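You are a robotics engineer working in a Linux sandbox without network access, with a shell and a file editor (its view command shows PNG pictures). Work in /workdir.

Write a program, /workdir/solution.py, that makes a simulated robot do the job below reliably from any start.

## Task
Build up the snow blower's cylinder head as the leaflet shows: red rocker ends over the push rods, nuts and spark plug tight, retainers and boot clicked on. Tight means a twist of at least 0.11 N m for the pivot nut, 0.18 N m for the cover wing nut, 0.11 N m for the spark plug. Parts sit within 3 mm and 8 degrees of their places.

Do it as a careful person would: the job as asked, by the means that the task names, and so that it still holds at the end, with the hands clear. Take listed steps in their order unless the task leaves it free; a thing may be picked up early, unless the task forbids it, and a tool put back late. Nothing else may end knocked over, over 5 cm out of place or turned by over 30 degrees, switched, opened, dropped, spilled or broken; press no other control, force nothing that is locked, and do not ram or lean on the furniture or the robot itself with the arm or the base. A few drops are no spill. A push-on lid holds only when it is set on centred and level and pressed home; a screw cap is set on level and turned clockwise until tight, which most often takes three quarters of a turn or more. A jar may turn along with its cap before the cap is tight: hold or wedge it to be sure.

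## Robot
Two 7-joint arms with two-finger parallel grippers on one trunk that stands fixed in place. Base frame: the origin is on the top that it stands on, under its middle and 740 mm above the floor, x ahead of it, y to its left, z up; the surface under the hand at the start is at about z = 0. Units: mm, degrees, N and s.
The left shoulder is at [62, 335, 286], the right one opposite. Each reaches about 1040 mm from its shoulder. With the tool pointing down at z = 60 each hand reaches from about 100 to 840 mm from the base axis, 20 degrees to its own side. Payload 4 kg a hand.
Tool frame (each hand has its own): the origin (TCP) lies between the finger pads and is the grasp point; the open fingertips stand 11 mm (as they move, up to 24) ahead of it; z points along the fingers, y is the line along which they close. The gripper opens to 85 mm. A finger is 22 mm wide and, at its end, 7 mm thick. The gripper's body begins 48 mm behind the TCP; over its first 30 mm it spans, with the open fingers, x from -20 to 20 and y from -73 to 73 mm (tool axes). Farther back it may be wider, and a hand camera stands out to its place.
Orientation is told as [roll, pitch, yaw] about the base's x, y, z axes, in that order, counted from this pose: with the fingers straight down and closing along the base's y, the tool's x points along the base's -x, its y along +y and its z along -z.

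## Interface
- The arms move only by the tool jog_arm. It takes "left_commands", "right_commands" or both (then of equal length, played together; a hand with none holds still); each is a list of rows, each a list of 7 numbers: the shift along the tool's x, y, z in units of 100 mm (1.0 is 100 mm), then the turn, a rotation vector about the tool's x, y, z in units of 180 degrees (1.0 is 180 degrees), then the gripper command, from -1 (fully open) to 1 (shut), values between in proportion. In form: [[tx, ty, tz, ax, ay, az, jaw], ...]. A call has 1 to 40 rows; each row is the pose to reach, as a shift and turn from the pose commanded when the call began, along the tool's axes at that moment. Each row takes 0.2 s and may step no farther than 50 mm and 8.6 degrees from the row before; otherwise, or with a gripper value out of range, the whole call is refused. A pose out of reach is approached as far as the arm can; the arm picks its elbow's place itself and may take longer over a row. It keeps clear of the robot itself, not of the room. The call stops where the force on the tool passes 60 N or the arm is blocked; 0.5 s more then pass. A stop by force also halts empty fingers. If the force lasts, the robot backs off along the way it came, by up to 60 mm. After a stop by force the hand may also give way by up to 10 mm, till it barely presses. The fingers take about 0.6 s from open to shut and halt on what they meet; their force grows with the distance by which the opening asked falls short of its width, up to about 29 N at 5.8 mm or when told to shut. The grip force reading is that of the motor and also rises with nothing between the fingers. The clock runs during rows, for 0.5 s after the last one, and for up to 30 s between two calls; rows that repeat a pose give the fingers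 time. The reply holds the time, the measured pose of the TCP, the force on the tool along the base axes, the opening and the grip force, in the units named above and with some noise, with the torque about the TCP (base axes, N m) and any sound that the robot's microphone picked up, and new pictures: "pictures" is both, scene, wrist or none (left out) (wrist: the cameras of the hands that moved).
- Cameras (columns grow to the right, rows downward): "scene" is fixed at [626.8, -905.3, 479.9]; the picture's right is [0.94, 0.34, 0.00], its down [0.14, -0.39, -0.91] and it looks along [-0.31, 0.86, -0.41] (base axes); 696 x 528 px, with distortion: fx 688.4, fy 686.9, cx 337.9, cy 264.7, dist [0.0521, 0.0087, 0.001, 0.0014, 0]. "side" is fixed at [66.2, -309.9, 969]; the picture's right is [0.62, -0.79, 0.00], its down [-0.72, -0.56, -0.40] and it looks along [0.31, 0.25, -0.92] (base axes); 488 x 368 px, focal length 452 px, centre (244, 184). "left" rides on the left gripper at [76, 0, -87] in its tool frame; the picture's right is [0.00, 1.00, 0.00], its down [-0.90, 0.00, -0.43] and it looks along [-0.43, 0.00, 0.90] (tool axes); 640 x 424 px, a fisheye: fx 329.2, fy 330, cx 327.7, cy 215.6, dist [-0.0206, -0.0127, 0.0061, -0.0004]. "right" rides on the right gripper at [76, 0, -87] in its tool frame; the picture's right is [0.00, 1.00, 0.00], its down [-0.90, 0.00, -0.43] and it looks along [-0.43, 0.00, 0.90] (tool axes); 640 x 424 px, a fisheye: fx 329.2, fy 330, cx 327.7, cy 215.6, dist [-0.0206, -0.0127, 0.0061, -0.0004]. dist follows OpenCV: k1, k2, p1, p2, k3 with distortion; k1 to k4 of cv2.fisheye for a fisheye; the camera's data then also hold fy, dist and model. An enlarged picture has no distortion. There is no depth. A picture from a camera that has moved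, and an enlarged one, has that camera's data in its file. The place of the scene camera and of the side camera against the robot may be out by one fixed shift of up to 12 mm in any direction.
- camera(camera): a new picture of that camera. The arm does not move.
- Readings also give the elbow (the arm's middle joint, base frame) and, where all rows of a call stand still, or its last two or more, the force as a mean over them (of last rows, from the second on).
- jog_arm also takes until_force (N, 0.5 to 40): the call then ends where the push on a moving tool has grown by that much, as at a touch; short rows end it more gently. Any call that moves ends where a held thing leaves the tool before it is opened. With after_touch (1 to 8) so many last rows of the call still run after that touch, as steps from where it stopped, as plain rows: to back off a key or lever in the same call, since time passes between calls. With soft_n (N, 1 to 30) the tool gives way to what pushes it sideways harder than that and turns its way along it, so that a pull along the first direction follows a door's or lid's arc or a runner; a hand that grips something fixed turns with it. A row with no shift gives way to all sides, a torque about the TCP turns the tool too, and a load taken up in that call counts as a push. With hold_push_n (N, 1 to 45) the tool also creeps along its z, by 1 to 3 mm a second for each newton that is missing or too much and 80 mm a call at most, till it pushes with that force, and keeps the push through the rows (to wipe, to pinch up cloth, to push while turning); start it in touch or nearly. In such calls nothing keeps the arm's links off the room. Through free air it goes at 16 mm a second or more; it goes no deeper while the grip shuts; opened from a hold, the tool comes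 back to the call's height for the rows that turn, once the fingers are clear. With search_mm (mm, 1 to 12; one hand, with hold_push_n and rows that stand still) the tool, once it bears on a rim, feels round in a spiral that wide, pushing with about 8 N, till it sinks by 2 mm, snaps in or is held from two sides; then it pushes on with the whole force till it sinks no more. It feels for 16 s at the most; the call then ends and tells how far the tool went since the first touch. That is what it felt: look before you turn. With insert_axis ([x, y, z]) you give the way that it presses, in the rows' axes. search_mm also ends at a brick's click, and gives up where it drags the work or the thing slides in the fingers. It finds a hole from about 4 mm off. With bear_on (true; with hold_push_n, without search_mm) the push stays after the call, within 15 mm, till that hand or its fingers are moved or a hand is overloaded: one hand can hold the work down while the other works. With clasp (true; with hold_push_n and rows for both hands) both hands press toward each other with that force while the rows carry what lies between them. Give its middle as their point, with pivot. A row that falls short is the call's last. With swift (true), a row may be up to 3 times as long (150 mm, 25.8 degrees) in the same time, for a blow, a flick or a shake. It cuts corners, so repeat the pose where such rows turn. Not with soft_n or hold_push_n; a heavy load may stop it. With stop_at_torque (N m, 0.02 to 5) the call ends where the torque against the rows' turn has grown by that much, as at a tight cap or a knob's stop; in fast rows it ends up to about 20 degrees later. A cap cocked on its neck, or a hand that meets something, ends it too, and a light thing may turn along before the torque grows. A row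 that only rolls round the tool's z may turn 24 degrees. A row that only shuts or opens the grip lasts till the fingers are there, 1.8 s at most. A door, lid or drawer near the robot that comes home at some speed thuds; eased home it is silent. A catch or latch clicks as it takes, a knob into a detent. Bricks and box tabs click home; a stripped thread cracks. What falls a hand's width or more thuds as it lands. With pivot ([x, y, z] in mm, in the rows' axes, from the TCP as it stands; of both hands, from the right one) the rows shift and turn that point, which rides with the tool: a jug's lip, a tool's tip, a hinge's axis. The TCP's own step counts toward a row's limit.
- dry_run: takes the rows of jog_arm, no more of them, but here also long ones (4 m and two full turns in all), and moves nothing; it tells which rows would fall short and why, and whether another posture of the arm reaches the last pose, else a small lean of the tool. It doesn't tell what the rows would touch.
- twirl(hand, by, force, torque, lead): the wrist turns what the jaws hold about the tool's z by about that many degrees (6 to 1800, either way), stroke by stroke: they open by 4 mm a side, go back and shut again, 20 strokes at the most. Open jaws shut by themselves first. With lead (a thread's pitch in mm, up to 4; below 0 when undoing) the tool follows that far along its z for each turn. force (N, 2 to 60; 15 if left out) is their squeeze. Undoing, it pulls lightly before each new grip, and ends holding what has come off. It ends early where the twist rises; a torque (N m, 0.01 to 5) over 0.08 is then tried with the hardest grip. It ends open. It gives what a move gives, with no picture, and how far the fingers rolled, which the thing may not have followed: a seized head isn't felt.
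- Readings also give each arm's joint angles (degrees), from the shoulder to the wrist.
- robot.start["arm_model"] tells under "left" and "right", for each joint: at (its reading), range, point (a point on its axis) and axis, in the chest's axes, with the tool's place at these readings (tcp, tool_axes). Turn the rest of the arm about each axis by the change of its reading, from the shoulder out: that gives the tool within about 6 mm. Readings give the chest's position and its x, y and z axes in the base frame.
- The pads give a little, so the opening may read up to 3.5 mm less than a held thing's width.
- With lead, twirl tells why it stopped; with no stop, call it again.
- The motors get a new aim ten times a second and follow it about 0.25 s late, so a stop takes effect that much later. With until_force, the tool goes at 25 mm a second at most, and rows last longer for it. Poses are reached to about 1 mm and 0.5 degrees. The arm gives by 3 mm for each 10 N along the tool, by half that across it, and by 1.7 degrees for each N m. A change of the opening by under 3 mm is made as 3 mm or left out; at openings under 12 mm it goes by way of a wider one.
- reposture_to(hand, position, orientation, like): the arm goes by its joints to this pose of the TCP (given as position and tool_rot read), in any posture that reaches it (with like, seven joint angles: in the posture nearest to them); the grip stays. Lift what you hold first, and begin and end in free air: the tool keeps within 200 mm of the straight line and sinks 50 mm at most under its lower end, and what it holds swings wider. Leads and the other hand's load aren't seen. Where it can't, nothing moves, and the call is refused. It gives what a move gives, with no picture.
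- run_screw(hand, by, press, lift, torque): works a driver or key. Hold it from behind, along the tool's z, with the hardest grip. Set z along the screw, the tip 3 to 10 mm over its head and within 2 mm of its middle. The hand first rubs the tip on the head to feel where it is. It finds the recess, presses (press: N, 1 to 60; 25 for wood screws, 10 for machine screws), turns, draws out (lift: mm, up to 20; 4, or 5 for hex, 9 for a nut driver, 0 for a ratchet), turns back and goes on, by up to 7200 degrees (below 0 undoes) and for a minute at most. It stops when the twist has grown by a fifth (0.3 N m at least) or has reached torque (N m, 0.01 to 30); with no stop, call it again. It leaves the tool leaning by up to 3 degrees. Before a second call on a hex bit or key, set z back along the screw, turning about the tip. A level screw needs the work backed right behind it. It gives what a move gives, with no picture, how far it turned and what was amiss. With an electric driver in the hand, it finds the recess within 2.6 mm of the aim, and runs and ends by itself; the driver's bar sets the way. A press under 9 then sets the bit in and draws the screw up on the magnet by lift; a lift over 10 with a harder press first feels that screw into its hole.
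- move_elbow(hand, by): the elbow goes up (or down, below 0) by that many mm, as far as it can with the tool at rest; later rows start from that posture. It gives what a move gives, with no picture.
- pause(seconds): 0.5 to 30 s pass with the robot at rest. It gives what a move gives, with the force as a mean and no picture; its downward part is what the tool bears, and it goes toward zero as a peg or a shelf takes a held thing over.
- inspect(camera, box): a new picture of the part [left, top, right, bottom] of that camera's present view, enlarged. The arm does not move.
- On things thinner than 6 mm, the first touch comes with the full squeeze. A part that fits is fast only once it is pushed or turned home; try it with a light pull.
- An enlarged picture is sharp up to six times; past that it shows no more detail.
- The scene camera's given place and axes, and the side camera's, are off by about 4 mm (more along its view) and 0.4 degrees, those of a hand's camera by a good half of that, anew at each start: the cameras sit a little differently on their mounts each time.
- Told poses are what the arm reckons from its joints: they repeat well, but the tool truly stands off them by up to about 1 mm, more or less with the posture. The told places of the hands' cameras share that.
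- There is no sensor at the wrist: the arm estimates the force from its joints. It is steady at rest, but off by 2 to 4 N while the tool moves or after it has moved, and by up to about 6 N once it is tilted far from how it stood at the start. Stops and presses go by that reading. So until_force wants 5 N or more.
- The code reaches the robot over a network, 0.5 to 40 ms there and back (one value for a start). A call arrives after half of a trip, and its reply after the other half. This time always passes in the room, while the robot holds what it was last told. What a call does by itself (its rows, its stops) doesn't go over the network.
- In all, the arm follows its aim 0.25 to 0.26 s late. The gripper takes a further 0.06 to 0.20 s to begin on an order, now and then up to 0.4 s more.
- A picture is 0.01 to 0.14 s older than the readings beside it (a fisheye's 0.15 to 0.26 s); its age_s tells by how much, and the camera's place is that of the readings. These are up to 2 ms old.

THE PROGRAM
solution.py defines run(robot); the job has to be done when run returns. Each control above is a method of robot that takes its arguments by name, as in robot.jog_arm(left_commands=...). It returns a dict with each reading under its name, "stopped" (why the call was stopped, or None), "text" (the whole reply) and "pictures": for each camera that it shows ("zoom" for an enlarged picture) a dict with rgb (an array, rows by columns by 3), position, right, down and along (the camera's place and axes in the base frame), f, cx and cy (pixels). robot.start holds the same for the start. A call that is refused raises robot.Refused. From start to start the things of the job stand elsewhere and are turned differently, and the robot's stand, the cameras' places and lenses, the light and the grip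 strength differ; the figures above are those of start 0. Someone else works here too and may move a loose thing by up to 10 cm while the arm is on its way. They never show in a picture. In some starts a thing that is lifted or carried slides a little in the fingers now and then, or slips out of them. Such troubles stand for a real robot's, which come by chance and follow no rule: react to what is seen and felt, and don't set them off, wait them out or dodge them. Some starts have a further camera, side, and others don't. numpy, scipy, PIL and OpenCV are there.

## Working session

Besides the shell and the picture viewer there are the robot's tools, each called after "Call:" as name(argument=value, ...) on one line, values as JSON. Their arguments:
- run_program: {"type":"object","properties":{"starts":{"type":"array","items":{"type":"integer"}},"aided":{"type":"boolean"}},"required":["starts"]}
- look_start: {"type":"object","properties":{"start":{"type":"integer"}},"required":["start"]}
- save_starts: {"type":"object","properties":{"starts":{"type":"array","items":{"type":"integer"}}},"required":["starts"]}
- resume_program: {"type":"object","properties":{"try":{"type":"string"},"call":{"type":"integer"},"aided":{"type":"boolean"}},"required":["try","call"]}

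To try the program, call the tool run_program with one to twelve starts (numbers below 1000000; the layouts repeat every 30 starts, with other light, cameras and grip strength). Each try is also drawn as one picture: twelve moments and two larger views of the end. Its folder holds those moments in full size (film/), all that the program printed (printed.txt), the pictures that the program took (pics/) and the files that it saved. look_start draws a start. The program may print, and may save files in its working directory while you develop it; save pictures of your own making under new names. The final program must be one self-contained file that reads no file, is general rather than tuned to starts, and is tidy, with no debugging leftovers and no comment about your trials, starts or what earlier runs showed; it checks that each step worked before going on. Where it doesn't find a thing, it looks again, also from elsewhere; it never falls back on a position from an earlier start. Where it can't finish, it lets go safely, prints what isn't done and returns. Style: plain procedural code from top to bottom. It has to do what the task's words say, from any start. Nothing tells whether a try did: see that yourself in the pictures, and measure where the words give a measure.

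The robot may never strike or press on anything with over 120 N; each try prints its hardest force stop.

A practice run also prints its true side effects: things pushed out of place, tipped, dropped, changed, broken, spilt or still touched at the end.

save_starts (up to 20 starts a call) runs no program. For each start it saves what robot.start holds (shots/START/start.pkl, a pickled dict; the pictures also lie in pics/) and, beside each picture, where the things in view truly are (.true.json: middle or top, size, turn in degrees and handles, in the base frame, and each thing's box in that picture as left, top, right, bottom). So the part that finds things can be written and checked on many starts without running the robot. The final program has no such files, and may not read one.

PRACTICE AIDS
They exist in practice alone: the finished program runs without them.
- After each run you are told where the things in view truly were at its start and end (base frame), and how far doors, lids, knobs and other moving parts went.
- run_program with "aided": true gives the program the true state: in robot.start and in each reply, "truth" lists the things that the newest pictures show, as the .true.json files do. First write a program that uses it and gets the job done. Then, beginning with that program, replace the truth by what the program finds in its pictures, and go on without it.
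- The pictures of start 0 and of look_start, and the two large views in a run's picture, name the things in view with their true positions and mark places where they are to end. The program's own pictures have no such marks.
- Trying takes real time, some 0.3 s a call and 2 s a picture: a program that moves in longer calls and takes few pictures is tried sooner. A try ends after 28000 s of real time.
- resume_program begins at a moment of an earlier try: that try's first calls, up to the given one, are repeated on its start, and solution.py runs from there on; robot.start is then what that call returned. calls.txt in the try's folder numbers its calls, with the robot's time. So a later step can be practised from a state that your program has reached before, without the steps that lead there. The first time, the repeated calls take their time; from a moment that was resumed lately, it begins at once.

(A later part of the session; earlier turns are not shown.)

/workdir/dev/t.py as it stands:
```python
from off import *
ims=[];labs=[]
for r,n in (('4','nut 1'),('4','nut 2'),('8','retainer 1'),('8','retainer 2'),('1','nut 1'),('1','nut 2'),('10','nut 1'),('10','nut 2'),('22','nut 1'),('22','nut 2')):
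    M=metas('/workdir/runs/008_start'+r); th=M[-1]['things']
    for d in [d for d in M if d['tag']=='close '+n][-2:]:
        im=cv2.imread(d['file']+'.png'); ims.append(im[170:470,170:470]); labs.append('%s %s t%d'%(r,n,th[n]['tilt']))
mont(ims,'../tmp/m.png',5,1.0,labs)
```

```bash
cd /workdir; cat src/75_assembly.py src/79_run.py; cat dev/full.py dev/mk.sh dev/rec.py
```

```text
# --------------------------------------------------------------------------------------
# Fitting the parts to the head
# --------------------------------------------------------------------------------------

# Each step of the leaflet: the part's kind, and its middle's place on the head once it is fitted.
STEPS = ([("spring", (x, VALVE_Y, 63.0)) for x in VALVES_X] + [("retainer", (x, VALVE_Y, 78.0)) for x in VALVES_X]
         + [("rod", (x, ROD_Y, 53.2)) for x in VALVES_X] + [("rocker", (x, 0, 93.4)) for x in VALVES_X]
         + [("nut", (x, 0, 104.4)) for x in VALVES_X]
         + [("plug", (*PLUG_HOLE, 74.1)), ("cover", (*CENTRE_STUD, 91.3)), ("wing nut", (*CENTRE_STUD, 140.3)),
            ("boot", (*PLUG_HOLE, 93.6))])
# How high a part rests over its place before it is screwed or clicked on, and how far it slides to get there.
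REST = {"retainer": 2.0, "nut": 5.2, "plug": 5.2, "wing nut": 6.6, "boot": 0.9}
ENTRY = {"spring": 34, "retainer": 10, "rod": 32, "rocker": 23, "nut": 6, "plug": 7, "cover": 30, "wing nut": 7, "boot": 30}
# Where the fingers hold a threaded part: their tips' height on the head, the width held and the opening between strokes.
SPIN_GRIP = {"nut": (104.5, 16.6, 22), "plug": (78.0, 12, 20), "wing nut": (133.1, 16, 48)}
TIGHTEN_GRIP = {**SPIN_GRIP, "plug": (59.5, 20, 31)}
PITCH = {"nut": 1.0, "plug": 1.25, "wing nut": 1.0}
TIGHTEN_STEP = {"nut": 11, "plug": 3, "wing nut": 7}
# The twist is read with much noise, so the last five strokes have to reach both a peak and a sum (N m).
TIGHT = {"nut": (0.14, 0.35), "plug": (0.22, 0.4), "wing nut": (0.26, 0.4)}
# Where the fingertips bear on a part that clicks on, and their opening.
PRESS_GRIP = {"retainer": (82.0, 9), "boot": (113.6, 0)}


def seats_of(kind, place):
    yaws = {"rocker": (0,), "cover": (0, 180)}.get(kind, range(0, 360, 15))
    return [things["head"]["pose"] @ upright(*place[:2], place[2] + REST.get(kind, 0), yaw) for yaw in yaws]


def on_head(T):
    return inv(things["head"]["pose"]) @ T


def look_at_head(hand, place):
    """Renews the head's pose from where the hand stands."""
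    view = snap(hand, apply(things["head"]["pose"], (place[0] / 2, place[1] / 2, DECK)), 120)
    covers = fingers_in(view) + [(SHAPES[thing["kind"]]["solids"], thing["pose"]) for thing in things.values() if "seat" in thing]
    if state["held"][hand]:
        covers.append((SHAPES[things[state["held"][hand]]["kind"]]["solids"], held_pose(hand)))
    match, T = fit_level("head", [things["head"]["pose"]], [view], covers, (12, 6, 3))
    log("head", round(match, 2), step_between(things["head"]["pose"], T), fit=("head", T, [view], covers))
    if match < 0.3:
        state["lost"]["head"] = things["head"]["pose"][:3, 3]
        raise Trouble("the cylinder head is not where it was seen")
    move_head(T)


def aim_for(hand, seat):
    """The tool pose that brings the held part to this pose on the head, turning a round part no more than needed."""
    goal = things["head"]["pose"] @ seat
    if things[state["held"][hand]]["kind"] in ROUND:
        now = held_pose(hand)
        goal = pose(turn_between(now[:3, 2], goal[:3, 2]) @ now[:3, :3], goal[:3, 3])
    return goal @ inv(state["grip"])


def line_up(hand, seat, opening):
    """Brings the held part from its hovering place to just over where it goes in."""
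    name = state["held"][hand]
    look_in_hand(hand)
    look_at_head(hand, seat[:3, 3])
    goal = aim_for(hand, seat)
    room = finger_clearance(goal, finger_gap(hand), opening, obstacles([name], goal[:3, 3]))
    log("line up", round(room, 1), round(angle(goal[:3, 2], -Z), 1))
    if room < 0.2 or reach_margin(hand, goal) < -3:
        raise Trouble("the %s has slid too far in the fingers" % things[name]["kind"])
    glide(hand, shifted(goal, Z * (ENTRY[things[name]["kind"]] + 3)), 6, 1)


def lower_in(hand, seat):
    """Lowers the held part to where it rests, feeling for the way in if it lands on a rim. Tells whether it got there."""
    def height():
        return on_head(held_pose(hand))[2, 3] - seat[2, 3]

    glide(hand, shifted(aim_for(hand, seat), -Z * 2.5), 2.5, 1, until_force=7)
    log("landed", round(height(), 2))
    if height() > 1.5:
        follow(hand, [tool_pose(hand)] * 3, hold_push_n=8, search_mm=3)
        log("searched", round(height(), 2))
    return height() < 2 and finger_gap(hand) > 2.5


def put_on(hand, place, plan):
    """Carries the held part to the head and lets go of it where it rests."""
    name, seat, opening = state["held"][hand], on_head(plan["pose"]), plan["opening"]
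    hover = ENTRY[things[name]["kind"]] + 12
    goal = aim = on_head(plan["way"][-1])
    travel(hand, shifted(plan["way"][-1], Z * max(hover, CRUISE + hang(hand) - goal[2, 3])), hang(hand))
    look_at_head(hand, place)
    for _ in range(3):
        if not glide(hand, shifted(things["head"]["pose"] @ aim, Z * hover), 25, 2):
            break
        line_up(hand, seat, opening)
        aim = on_head(aim_for(hand, seat))
        if lower_in(hand, seat):
            let_go(hand, opening)
            things[name]["seat"] = np.array(place)
            rise(hand, 35)
            return
        rise(hand, hover - (on_head(held_pose(hand))[2, 3] - seat[2, 3]))
    raise Trouble("the %s did not go on" % things[name]["kind"])


def fit_on_seat(name, views, covers):
    """The edge match and the pose of a part that should be on or over its seat."""
    thing = things[name]
    T, flipped = on_head(thing["pose"]), thing["pose"][2, 2] < 0
    T = pose(turn_between(T[:3, 2], -Z if flipped else Z) @ T[:3, :3], (*thing["seat"][:2], max(T[2, 3], thing["seat"][2])))
    spins = (0, -20, 20) if thing["kind"] in ("plug", "wing nut") else (0,)
    starts = [things["head"]["pose"] @ shifted(T, Z * lift) @ upright(0, 0, 0, spin) for lift in (0, 3) for spin in spins]
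    return close_fit(thing["kind"], starts, views, firmness_of((0.4, 0.4, 3, 1, 1, 10)), covers, 2.5)


def check_on_seat(hand, name, thorough=False):
    """Looks at a part that was put on the head, from more sides if in doubt. Gives its height over its place."""
    thing = things[name]
    look_at_head(hand, thing["seat"])
    size = SHAPES[thing["kind"]]["radius"] + 16
    views = [snap(hand, thing["pose"][:3, 3], size)]
    covers = fingers_in(views[0]) + neighbours(name)
    match, T = fit_on_seat(name, views, covers)
    if match < 0.3 or thorough:
        log("doubt", round(match, 2), fit=(thing["kind"], T, views, covers))
        rise(hand, 45)
        views, covers = look_at(hand, thing["pose"][:3, 3], size, 170 + size, 2, list(things)), neighbours(name)
        match, T = fit_on_seat(name, views, covers) if views else (match, T)
    off = on_head(T)[:3, 3] - thing["seat"]
    log("on seat", name, round(match, 2), off, round(angle(T[:3, 2], Z), 1), round(yaw_of(on_head(T))), fit=(thing["kind"], T, views, covers))
    if match < 0.22 or norm(off[:2]) > 2.5:
        forget(name, T[:3, 3])
        raise Trouble("the %s is not on its seat" % thing["kind"])
    thing["pose"] = T
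    return off[2]


def turning_range(hand, name, tips, narrow, wide):
    """The TCP's point for fingertips at this height over the part, and the highest and lowest free wrist angle there."""
    point = apply(things["head"]["pose"], (*things[name]["seat"][:2], tips + fingertip(narrow)))
    cloud = obstacles([name], point, 300)
    near = cloud[np.linalg.norm(cloud - point, axis=1) < 130]
    runs = [[]]
    for roll in range(148, -149, -4):
        T = rolled(hand, point, -Z, roll)
        if within_reach(hand, T) and palm_clearance(T, cloud) > 6 and finger_clearance(T, narrow, wide, near) > 1.2:
            runs[-1].append(roll)
        else:
            runs.append([])
    now = roll_of(hand, tool_pose(hand))
    run = max(runs, key=lambda run: len(run) and len(run) + 3 - abs(now - np.mean(run)) / 90)
    if not run:
        raise Trouble("the %s hand has no room at the %s" % (hand, things[name]["kind"]))
    return point, run[0], run[-1]


def roll_to(hand, point, roll):
    """Rolls the wrist to this angle where it stands, and ends over the point."""
    now = roll_of(hand, tool_pose(hand))
    follow(hand, [rolled(hand, point, -Z, r) for r in np.linspace(now, roll, int(np.ceil(abs(roll - now) / ROLL_STEP)) + 1)])


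def reach_down(hand, point, roll, opening, high, low):
    """Brings the open fingers round a part on the head."""
    here = tool_pose(hand)
    if (norm(here[:3, 3] - point) < 3 and angle(here[:3, 2], -Z) < 2 and low - 4 < roll_of(hand, here) < high + 4
            and abs(state["opening"][hand] - opening) < 1):
        return
    if here[2, 3] < point[2] + 22:
        rise(hand, point[2] + 24 - here[2, 3])
    T = rolled(hand, point, -Z, roll)
    travel(hand, shifted(T, Z * max(24, min(60, tool_pose(hand)[2, 3] - point[2]))), opening=opening)
    glide(hand, shifted(T, Z * 12), 15)
    glide(hand, T, 5, 1, until_force=9)
    if norm(tool_pose(hand)[:3, 3] - point) > 2.5:
        raise Trouble("the fingers did not get down beside the part")


def stroke(hand, point, start, by, opening, pace, **stop):
    """Grips, turns clockwise and lets go. Gives the twist at the end, and how far the hand turned."""
    roll_to(hand, point, start)
    state["opening"][hand] = 0
    turns = np.linspace(0, by, int(np.ceil(by / pace)) + 1).tolist()
    control("jog_arm", **{hand + "_commands": [[0, 0, 0, 0, 0, a / 180, 1] for a in turns + turns[-1:]]}, **stop)
    loaded, turned, gap = state["reading"][hand + "_torque"][2], start - roll_of(hand, tool_pose(hand)), finger_gap(hand)
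    set_opening(hand, opening)
    log("stroke", round(start), round(by), round(turned), gap, round(loaded - state["reading"][hand + "_torque"][2], 2))
    if gap < 2.5:
        raise Trouble("there is nothing between the fingers")
    return loaded - state["reading"][hand + "_torque"][2], turned


def square_on(hand, name, point, high, phase, period):
    """The highest wrist angle at which the fingers stand square to the part's wings or flats."""
    roll = roll_of(hand, pose(turn(Z * (yaw_of(things[name]["pose"]) + phase)) @ DOWN, point))
    return high - (high - roll) % period


def note_turn(name, degrees):
    thing = things[name]
    thing["pose"] = pose(turn(-Z * degrees) @ thing["pose"][:3, :3],
                         thing["pose"][:3, 3] - Z * PITCH[thing["kind"]] * degrees / 360)


def spin(hand, name, degrees):
    """Runs the part down its thread by quick strokes. Tells whether the twist stopped them."""
    kind = things[name]["kind"]
    tips, width, opening = SPIN_GRIP[kind]
    point, high, low = turning_range(hand, name, tips, width, opening)
    log("range", high, low)
    winged = kind == "wing nut"
    reach_down(hand, point, square_on(hand, name, point, high, 0, 180) if winged else high, opening, high, low)
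    while degrees > 0:
        start = square_on(hand, name, point, high, 0, 180) if winged else high
        by = min(start - low, 270)
        if by < 20:
            raise Trouble("the %s hand cannot turn the %s" % (hand, kind))
        turned = stroke(hand, point, start, by, opening, ROLL_STEP, **{"stop_at_torque": 0.3} if winged else {})[1]
        note_turn(name, turned)
        if turned < by - 8:
            return True
        degrees -= by
    return False


def tighten(hand, name, twists):
    """Turns on by short, slow strokes and notes their twists. Tells whether these rose far enough."""
    kind = things[name]["kind"]
    tips, width, opening = TIGHTEN_GRIP[kind]
    point, high, low = turning_range(hand, name, tips, width, opening)
    roll = {"plug": square_on(hand, name, point, high, 30, 60), "wing nut": square_on(hand, name, point, high, 0, 180),
            "nut": high}[kind]
    log("range", high, low, roll)
    reach_down(hand, point, roll, opening, high, low)
    for _ in range(9):
        twist, turned = stroke(hand, point, roll, TIGHTEN_STEP[kind], opening, 2)
        twists.append(twist)
        if max(twists[-5:]) > TIGHT[kind][0] and sum(twists[-5:]) > TIGHT[kind][1]:
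            return True
        roll -= TIGHTEN_STEP[kind]
        note_turn(name, turned)
        if roll - TIGHTEN_STEP[kind] < low - 4:
            break
    return False


def screw_on(hand, name):
    kind = things[name]["kind"]
    before, height, stopped, twists = np.inf, check_on_seat(hand, name), False, []
    if kind == "nut" and not things[name].get("started") and height < 2 and check_on_seat(hand, name, True) < 2:
        del things[name]["seat"]
        raise Trouble("the nut has slid down its stud without taking the thread")
    things[name]["started"] = True
    while 0.4 < height < before - 0.3:
        stopped = spin(hand, name, min(height / PITCH[kind] * 360, 720))
        before, height = height, check_on_seat(hand, name)
    if height > 1.5:
        raise Trouble("the %s does not go down its thread" % kind)
    for _ in range(4):
        if not stopped:
            spin(hand, name, 300 if kind == "plug" else 160)
            check_on_seat(hand, name)
        if tighten(hand, name, twists):
            return
        stopped = sum(twists[-5:]) > TIGHT[kind][1] / 2
    raise Trouble("the %s does not get tight" % kind)


def click_on(hand, name):
    kind = things[name]["kind"]
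    check_on_seat(hand, name)
    top, gap = PRESS_GRIP[kind]
    point, high, low = turning_range(hand, name, top, gap, gap)
    T = rolled(hand, point, -Z, np.clip(roll_of(hand, tool_pose(hand)), min(low + 8, high), max(high - 8, low)))
    travel(hand, shifted(T, Z * 30), opening=gap)
    set_opening(hand, gap)
    glide(hand, shifted(T, Z * 6), 12, 1)
    for depth in (6, 8.5, 11):
        if not any("snap" in sound or "click" in sound for sound in state["sounds"]):
            glide(hand, shifted(T, -Z * depth), 1.5, 2)
            log("press", depth, tool_force(hand), state["sounds"])
    rise(hand, 32)
    set_opening(hand, 36)
    height = check_on_seat(hand, name)
    if not any("snap" in sound or "click" in sound for sound in state["sounds"]):
        raise Trouble("the %s did not click on" % kind)


def fasten(name):
    """Screws or clicks the part on, if it is of that kind, and checks it."""
    hand, kind, middle = state["hand"], things[name]["kind"], things[name]["pose"][:3, 3]
    if norm(tool_pose(hand)[:3, 3] - middle) > SHAPES[kind]["radius"] + 65:
        hand = hand_for(middle)
        activate(hand)
        point, high, low = turning_range(hand, name, middle[2] + SHAPES[kind]["radius"] + 25, 30, 30)
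        travel(hand, rolled(hand, point, -Z, (high + low) / 2), opening=30)
    if kind in PITCH:
        screw_on(hand, name)
    elif kind in PRESS_GRIP:
        click_on(hand, name)
    elif check_on_seat(hand, name) > 2.2 and check_on_seat(hand, name, True) > 2.2:
        del things[name]["seat"]
        raise Trouble("the %s is not down on its seat" % kind)


def next_move(kind, place):
    """A loose part of this kind, and the plan for its next move toward the place."""
    if not loose_parts([kind]):
        search_for([kind])
    if not loose_parts([kind]):
        raise Trouble("no %s was found" % kind)
    for name in sorted(loose_parts([kind]), key=lambda name: (len(things[name]["failed"]), name != state.get("last"))):
        examine(name)
        plan = plan_move(name, seats_of(kind, place), [state["hand"], other(state["hand"])])
        log("PLAN", name, plan and (plan["hand"], plan["moves"], plan["grasp"]["pose"][:3].ravel(), round(plan["pick"]["room"], 1), round(plan["place"]["room"], 1)))
        if plan:
            state["last"] = name
            return name, plan
        things[name]["failed"] = []
    raise Trouble("there is no way to grasp the %s" % kind)


def fit_part(kind, place):
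    """Brings a part of this kind to its place, by way of the bench if it has to be turned, and fastens it there."""
    for _ in range(6):
        for name, thing in things.items():
            if "seat" in thing and norm(thing["seat"] - place) < 0.1:
                return fasten(name)
        name, plan = next_move(kind, place)
        pick_up(name, plan)
        if plan["place"]["seated"]:
            state["sounds"] = []
            put_on(plan["hand"], place, plan["place"])
        else:
            set_down(plan["hand"], plan["place"])
    raise Trouble("the %s could not be turned the right way" % kind)


def withdraw(hand):
    """Lifts the hand clear of whatever is on the bench."""
    here, gap = tool_pose(hand), max(state["opening"][hand], finger_gap(hand))
    if here[2, 3] < CRUISE:
        cloud = obstacles([state["held"][hand]], here[:3, 3])
        ways = [straight(here, back, 12) + straight(back, shifted(back, Z * max(1, CRUISE - back[2, 3])), 20)
                for back in (shifted(here, 12 * Z - here[:3, 2] * length) for length in (0, 50, 110))]
        follow(hand, max(ways, key=lambda way: min(min(finger_clearance(T, gap, gap, cloud), palm_clearance(T, cloud), 1)
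                                                   for T in way[1:])))


def recover():
    """Gets the working hand empty and clear after a step went wrong, and finds the head again if it was moved."""
    hand = state["hand"]
    follow(hand, [tool_pose(hand)] * 3)
    if state["held"][hand] and finger_gap(hand) < 2.5:
        forget(state["held"][hand], tool_pose(hand)[:3, 3])
        state["held"][hand] = None
    withdraw(hand)
    if "head" in state["lost"] and state["held"][hand]:
        middle = things["head"]["pose"][:3, 3]
        match, T = find_head([snap(hand, middle + 50 * Z, 220)], middle, 130)
        if match > 0.25:
            move_head(T)
    if state["held"][hand]:
        put_aside(hand)
    if "head" in state["lost"]:
        find_head_again(hand)
    search_for(list(state["lost"]))


def do_step(kind, place):
    """Tries a step of the leaflet until it has worked. Gives what stood in the way, if it never did."""
    trouble = None
    for _ in range(8):
        try:
            if trouble:
                recover()
            return fit_part(kind, place)
        except (Trouble, state["robot"].Refused) as error:
            trouble = str(error)
            log("TROUBLE", trouble)
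    return trouble


def leave():
    """Sets down what is held and raises the hand."""
    hand = state["hand"]
    withdraw(hand)
    if state["held"][hand] and finger_gap(hand) > 2.5:
        put_aside(hand)
    travel(hand, ready_pose(hand))


def run(robot):
    begin(robot)
    done = 0
    try:
        survey_bench()
        search_for(list(COUNTS))
        for kind, place in STEPS:
            trouble = do_step(kind, place)
            if trouble:
                raise Trouble(trouble)
            done += 1
    except (Trouble, robot.Refused) as error:
        print("Not finished: %s. Still to be fitted: %s." % (error, ", ".join(kind for kind, _ in STEPS[done:])))
    try:
        leave()
    except (Trouble, robot.Refused) as error:
        print("The hand could not be drawn back: %s." % error)
    if done == len(STEPS):
        print("The cylinder head is built up.")
_do_step=do_step
def do_step(kind,place):
    i=STEPS.index((kind,place)); DBG['tag']='%d %s'%(i,kind); state['step']=i; checkpoint(i); log('=====STEP',i,kind,'t',state['reading']['clock'],'real',round(time.time()-DBG['t0']))
    return _do_step(kind,place)
_run=run
def run(robot):
    import traceback
    try:
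        if 'CP' in globals():
            restore(robot)
            for kind,place in STEPS[state['step']:globals().get('UPTO',14)]:
                t=do_step(kind,place)
                if t: print('FAILED',t); break
            leave()
        else: _run(robot)
    except Exception: traceback.print_exc(); log(traceback.format_exc())
    print('real',round(time.time()-DBG['t0']),'cpu',round(time.process_time()),'views',DBG['n'],'troubles',sum('TROUBLE' in l for l in open('log.txt')))
#!/bin/bash
# mk.sh exp.py [checkpoint.pkl]
cd /workdir
cat src/[1-7]*.py dev/rec.py $1 > solution.py
if [ -n "$2" ]; then python3 - "$2" >> solution.py <<'P'
import sys,base64,zlib,pickle
b=open(sys.argv[1],'rb').read(); print('CP=%r'%base64.b64encode(zlib.compress(b))); print('call',pickle.loads(b)[2],file=sys.stderr)
P
fi
python3 -m py_compile solution.py


# ---- development only
import pickle, time
DBG={'n':0,'t0':time.time(),'tag':''}
_make_view=make_view
def make_view(picture,hand,tool,gap):
    v=_make_view(picture,hand,tool,gap); DBG['n']+=1; v['id']=DBG['n']
    name='v%03d'%DBG['n']; cv2.imwrite(name+'.png',picture['rgb'][:,:,::-1])
    pickle.dump(dict(pic={k:x for k,x in picture.items() if k!='rgb'},hand=hand,tool=tool,gap=gap,tag=DBG['tag'],grip=state.get('grip'),held=dict(state['held']),gain=state.get('gain'),mount=dict(state['mount']),clock=state['reading'].get('clock'),
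        things={k:{a:b for a,b in t.items() if a!='views'} for k,t in things.items()},bench=state.get('bench'),truth=state['reading'].get('truth')),open(name+'.pkl','wb'))
    return v
LOG=open('log.txt','w',buffering=1)
def log(*a,fit=None):
    print(*a,file=LOG)
    if fit:
        kind,T,views,covers=fit
        for v in views:
            im=v['rgb'][:,:,::-1].copy(); sh=SHAPES[kind]
            for p in pixels(v,apply(T,sh['points'][outline(sh,T,v,covers)])): cv2.circle(im,tuple(np.round(p*8).astype(int).tolist()),9,(0,255,0),-1,cv2.LINE_AA,3)
            cv2.imwrite('o%03d.jpg'%v['id'],im)
            d=pickle.load(open('v%03d.pkl'%v['id'],'rb')); d['fit']=(kind,T); pickle.dump(d,open('v%03d.pkl'%v['id'],'wb'))
np.set_printoptions(precision=2,suppress=True,linewidth=220)
_control=control
def control(name,**kw):
    DBG['calls']=DBG.get('calls',0)+1
    try: r=_control(name,**kw)
    except Exception as e:
        log('#%d'%DBG['calls'],name,'REFUSED',e); raise
    h=kw.get('hand') or kw.get('camera') or ('left' if 'left_commands' in kw else 'right' if 'right_commands' in kw else state['hand'])
    ex=[l for l in r['text'].split('\n') if not l.startswith(('clock','left_','right_','chest ','stops so far','hardest press')) and 'times; it has' not in l and 'joints allow a turn' not in l]
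    opt={k:(len(v) if k.endswith('commands') else v) for k,v in kw.items() if k not in('hand','camera','box')}
    if name=='inspect': log('#%d'%DBG['calls'],'inspect -> v%03d'%(DBG['n']+1),DBG['tag'])
    elif h+'_position' in r: log('#%d'%DBG['calls'],name,h,opt,'t',r['clock'],'p',r[h+'_position'],'r',r[h+'_tool_rot'],'F',r[h+'_contact_force'],'T',r[h+'_torque'],'g',r[h+'_finger_gap'],r[h+'_grasp_force'],'q',[round(x) for x in r[h+'_joint angles']],[e.replace('the force on the tool changed by as much as was asked; the commanded pose now lies on the row\'s line, as far along as the tool got','TOUCH') for e in ex] or '')
    else: log('#%d'%DBG['calls'],name,ex)
    return r
import base64, zlib
def checkpoint(tag):
    S={k:v for k,v in state.items() if k not in('robot','reading','lens')}
    S['lens']={h:{**{k:x for k,x in state['lens'][h].items() if k!='rgb'},'shape':state['lens'][h]['rgb'].shape} for h in HANDS}
    Th={k:{a:b for a,b in t.items() if a!='views'} for k,t in things.items()}
    pickle.dump((S,Th,DBG['calls'],DBG['n']),open('cp_%s.pkl'%tag,'wb')); log('CHECKPOINT',tag,DBG['calls'])
def restore(robot):
    S,Th,DBG['calls'],DBG['n']=pickle.loads(zlib.decompress(base64.b64decode(CP)))
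    for h in HANDS: S['lens'][h]['rgb']=np.zeros(S['lens'][h].pop('shape'),np.uint8)
    state.clear(); state.update(S); things.clear(); things.update(Th); state.update(robot=robot,reading=robot.start)
```

```bash
cd /workdir; dev/mk.sh dev/full.py && wc -l solution.py; cp -r src src_022; cat tmp/t.py; cat dev/mock.py
```

```text
2282 solution.py
import sys,signal; sys.path.insert(0,'/workdir/dev')
from mock import *
import mock,collections
w,i=int(sys.argv[1]),int(sys.argv[2])
if w==16:
    def h(*a): print('\n'.join('%s:%d'%(f.name,f.lineno) for f in traceback.extract_stack()[-12:])); print([l for l in LOGS if l[0]!='straighten'][-6:]); os._exit(0)
    signal.signal(signal.SIGALRM,h); signal.alarm(150); play('worlds/16')
load('worlds/%d'%w)
for k,p in STEPS[:i]: do_step(k,p)
kind,place=STEPS[i]; name=loose_parts([kind])[0]; seats=seats_of(kind,place); print(things[name]['pose'][:3,3],[s.round() for s in free_spots(name)])
C=collections.Counter(); _m=mock.move_by
def move_by(hand,name,P,seats,moves,memo,choices=6):
    r=_m(hand,name,P,seats,moves,memo,choices); C[hand,moves,tuple(P[2,:3].round().astype(int).tolist()),bool(r)]+=1; return r
mock.move_by=move_by
_s=mock.seat_for
def seat_for(*a): r=_s(*a); C['seat',a[0],bool(r)]+=1; return r
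mock.seat_for=seat_for
t=time.time(); print(bool(plan_move(name,seats,['right','left'])),time.time()-t); print(dict(C))
"""kinematic mock: perfect arm and vision; checks flow, planning and model collisions"""
import sys,glob,pickle,os,time,traceback; sys.path.insert(0,'/workdir/tmp')
for _f in sorted(glob.glob('/workdir/src/*.py')): exec(compile(open(_f).read(),_f,'exec'))
np.set_printoptions(precision=2,suppress=True,linewidth=200)
LOGS=[]
def log(*a,fit=None): LOGS.append(a)
S0=pickle.load(open('/workdir/shots/0/start.pkl','rb'))
def jac(h,q):
    T,ax,pt=joint_chain(h,q); return T,np.c_[np.radians(np.cross(ax,T[:3,3]-pt)),ax].T,pt
def ik(h,q,G,n=2):
    q=q.copy()
    for _ in range(n):
        T,J,_=jac(h,q); e=step_between(T,G); e/=max(1,norm(e[:3])/60,norm(e[3:])/15); W=np.r_[.2,.2,.2,1,1,1]; J=J*W[:,None]
        q+=J.T@np.linalg.solve(J@J.T+1e-4*np.eye(6),e*W)
    return q
LIM=np.array(S0['arm_model']['left']['range'])
class Mock:
    class Refused(Exception): pass
    def __init__(s,T):
        state['arm model']=S0['arm_model']; state['reading']={'chest position':S0['chest position']}; s.q={}; s.worst=-999; s.unwinds=0
        for h in HANDS:
            o=T[h][:3,3]-shoulder(h); s.q[h]=ik(h,np.array([np.degrees(np.arctan2(o[1],o[0]))*(1 if h=='right' else -1),3,0,100,0,77,0.]),T[h],20)
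        s.T=T; s.gap={h:OPEN for h in HANDS}; s.t=0; s.width=10; s.pics=0; s.start=s.read()
    def read(s):
        r={'stopped':None,'text':'heard: snap','clock':s.t,'pictures':{},'arm_model':S0['arm_model'],'chest position':S0['chest position']}
        for h in HANDS:
            T=s.T[h]; r.update({h+'_position':T[:3,3].copy(),h+'_tool_rot':Rotation.from_matrix(T[:3,:3]@DOWN).as_euler('xyz',degrees=True),h+'_finger_gap':s.gap[h],h+'_contact_force':[0,0,0],
              h+'_torque':[0,0,0.3*(s.gap[h]==s.width)],h+'_elbow':joint_chain(h,s.q[h])[2][3],h+'_joint angles':s.q[h].copy()})
        return r
    def bad(s,k,v):
        k+=' '+'<'.join(f.name for f in traceback.extract_stack()[::-1] if 'src' in f.filename and f.name not in('control','follow','fit_part','do_step'))[:46]
        BAD[k]=max(BAD.get(k,0),round(v))
        if TRACE: print(k,round(v),s.q[state['hand']].round(),s.T[state['hand']][:3,3],s.T[state['hand']][:3,2],round(roll_of(state['hand'],s.T[state['hand']])),round(reach_margin(state['hand'],s.T[state['hand']])),arm_line(state['hand'],s.T[state['hand']][:3,3],s.T[state['hand']][:3,2])[0],joint_chain(state['hand'],s.q[state['hand']])[2][3])
    def check(s,h):
        q=s.q[h]; bad=np.flatnonzero((q<LIM[:,0]-1)|(q>LIM[:,1]+1))
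        if len(bad): s.bad('limit %s q%d'%(h,bad[0]+1),abs(q[bad[0]]))
        if 'bench' in state:
            b=apply(inv(state['bench']),joint_chain(h,q)[2][3])[1]; s.worst=max(s.worst,b)
            if b>BACK_WALL-48: s.bad('wall '+h,b)
    def jog_arm(s,left_commands=None,right_commands=None,**k):
        h,rows=('left',left_commands) if left_commands else ('right',right_commands); T0=s.T[h]; prev=np.eye(4); assert 0<len(rows)<=40,len(rows)
        for r in rows:
            D=pose(turn(np.array(r[3:6])*180),np.array(r[:3])*100); d=inv(prev)@D; rv=rotvec_of(d); prev=D
            if norm(d[:3,3])>50 or (norm(rv)>8.6 and (norm(rv[:2])>.05 or norm(d[:3,3])>.05 and norm(rv)>8.6 and STRICT or norm(rv)>24.001)): LOGS.append(('BAD ROW',d[:3,3],rv,traceback.format_stack()[-5][:150]))
            if norm(d[:3,3])>.01 or norm(rv)>.01:
                if norm(d[:3,3])<.05 and norm(rv[:2])<.05: s.q[h]=s.q[h]+np.r_[np.zeros(6),rv[2]*(-1 if h=='right' else 1)]*0.6
                s.q[h]=ik(h,s.q[h],T0@D); s.check(h)
        s.T[h]=T0@prev; g=(1-rows[-1][6])/2*OPEN; s.gap[h]=s.width if g==0 else g; s.t+=0.5+0.2*len(rows)
        return s.read()
    def move_elbow(s,hand,by):
        q=s.q[hand]; z0=joint_chain(hand,q)[2][3][2]
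        for i in range(120):
            T,J,pt=jac(hand,q); n=np.linalg.svd(J)[2][-1]; n=n/np.abs(n).max()*2
            c=max([ik(hand,q+k*n,s.T[hand],1) for k in(1,-1)],key=lambda c:joint_chain(hand,c)[2][3][2]); z=joint_chain(hand,c)[2][3][2]
            if z<pt[3][2]+.02 or pt[3][2]>z0+by or (np.abs(c)>173).any(): break
            q=c; s.t+=.1
        s.q[hand]=q; s.t+=.5; s.check(hand); return s.read()
    def reposture_to(s,hand,position,orientation,like):
        s.T[hand]=pose(Rotation.from_euler('xyz',orientation,degrees=True).as_matrix()@DOWN,position); q=ik(hand,np.array(like,float),s.T[hand],20); s.t+=np.abs(q-s.q[hand]).max()/20; assert norm(q-like)<25,(q,like); s.q[hand]=q; s.unwinds+=1; return s.read()
STRICT=True; BAD={}; TRACE=os.environ.get('TRACE')
import warnings; warnings.simplefilter('ignore')
def snap(hand,target,radius): R.pics+=1; return dict(gap=finger_gap(hand),tool=tool_pose(hand),pose=tool_pose(hand)@CAMERA,hand=hand,f=1000)
def close_fit(kind,starts,*a): return 0.6,starts[0]
def identify(site,kinds,views,masks,but=(),**k): return [(0.8,kinds[0],things[but[0]]['pose'])] if views else []
def fitted(kind,T,*a): return 0.8,T
def refine(form,T,*a,**k): return T
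def edge_match(*a,**k): return 0.6
def unclaimed(*a): return None
def nut_uprightness(*a): return .02
_note=note_turn
def fit_on_seat(name,*a): return .6,things[name]['pose']
def search_for(k): pass
_pick=pick_up
def pick_up(name,plan): R.width=plan['grasp']['width']; _pick(name,plan)
def load(f):
    S,Th=pickle.load(open(f,'rb'))[:2]
    global R
    R=Mock({'right':rolled('right',np.array([330.,-300,330]),-Z,0),'left':rolled('left',shoulder('left')+330*turn(Z*-50)@X+40*Z,-Z,0)}); begin(R)
    things.update(Th); state['bench']=S['bench']
    for t in things.values():
        if t['kind'] in COUNTS: t['failed']=[]
    activate('right')
def play(f,steps=range(14),verbose=False):
    load(f); line=''
    for i in steps:
        kind,place=STEPS[i]; LOGS.clear(); t0=time.time()
        tr=do_step(kind,place)
        line+=' %s %s%s'%(kind[:3],'>'.join(a[2][0][0]+'%d'%a[2][1] if a[2] else 'NONE' for a in LOGS if a[0]=='PLAN').replace('NONE>'*7,'')[:40],''.join('[%d]'%(a[1]-a[2]) for a in [a for a in LOGS if a[0]=='range'][-1:]))
        if time.time()-t0>15: line+='(%ds)'%(time.time()-t0)
        for a in {str(a) for a in LOGS if a[0] in('TROUBLE','BAD ROW')}: line+=' !!'+a[10:60]
        if verbose:
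            for a in LOGS: print(*a)
        if tr:
            n=loose_parts([kind])[0]; things[n].update(seat=np.array(place),pose=things['head']['pose']@pose(None,place)); state['held']={h:None for h in HANDS}
    leave(); print(f.split('/')[-1],line,'t',round(R.t),'pics',R.pics,'unw',R.unwinds,'elbow',round(R.worst),{k[:30]:v for k,v in BAD.items() if v>186},flush=True); BAD.clear()
if __name__=='__main__':
    for f in sys.argv[1:]:
        try: play(f)
        except Exception: print(f); traceback.print_exc()
```

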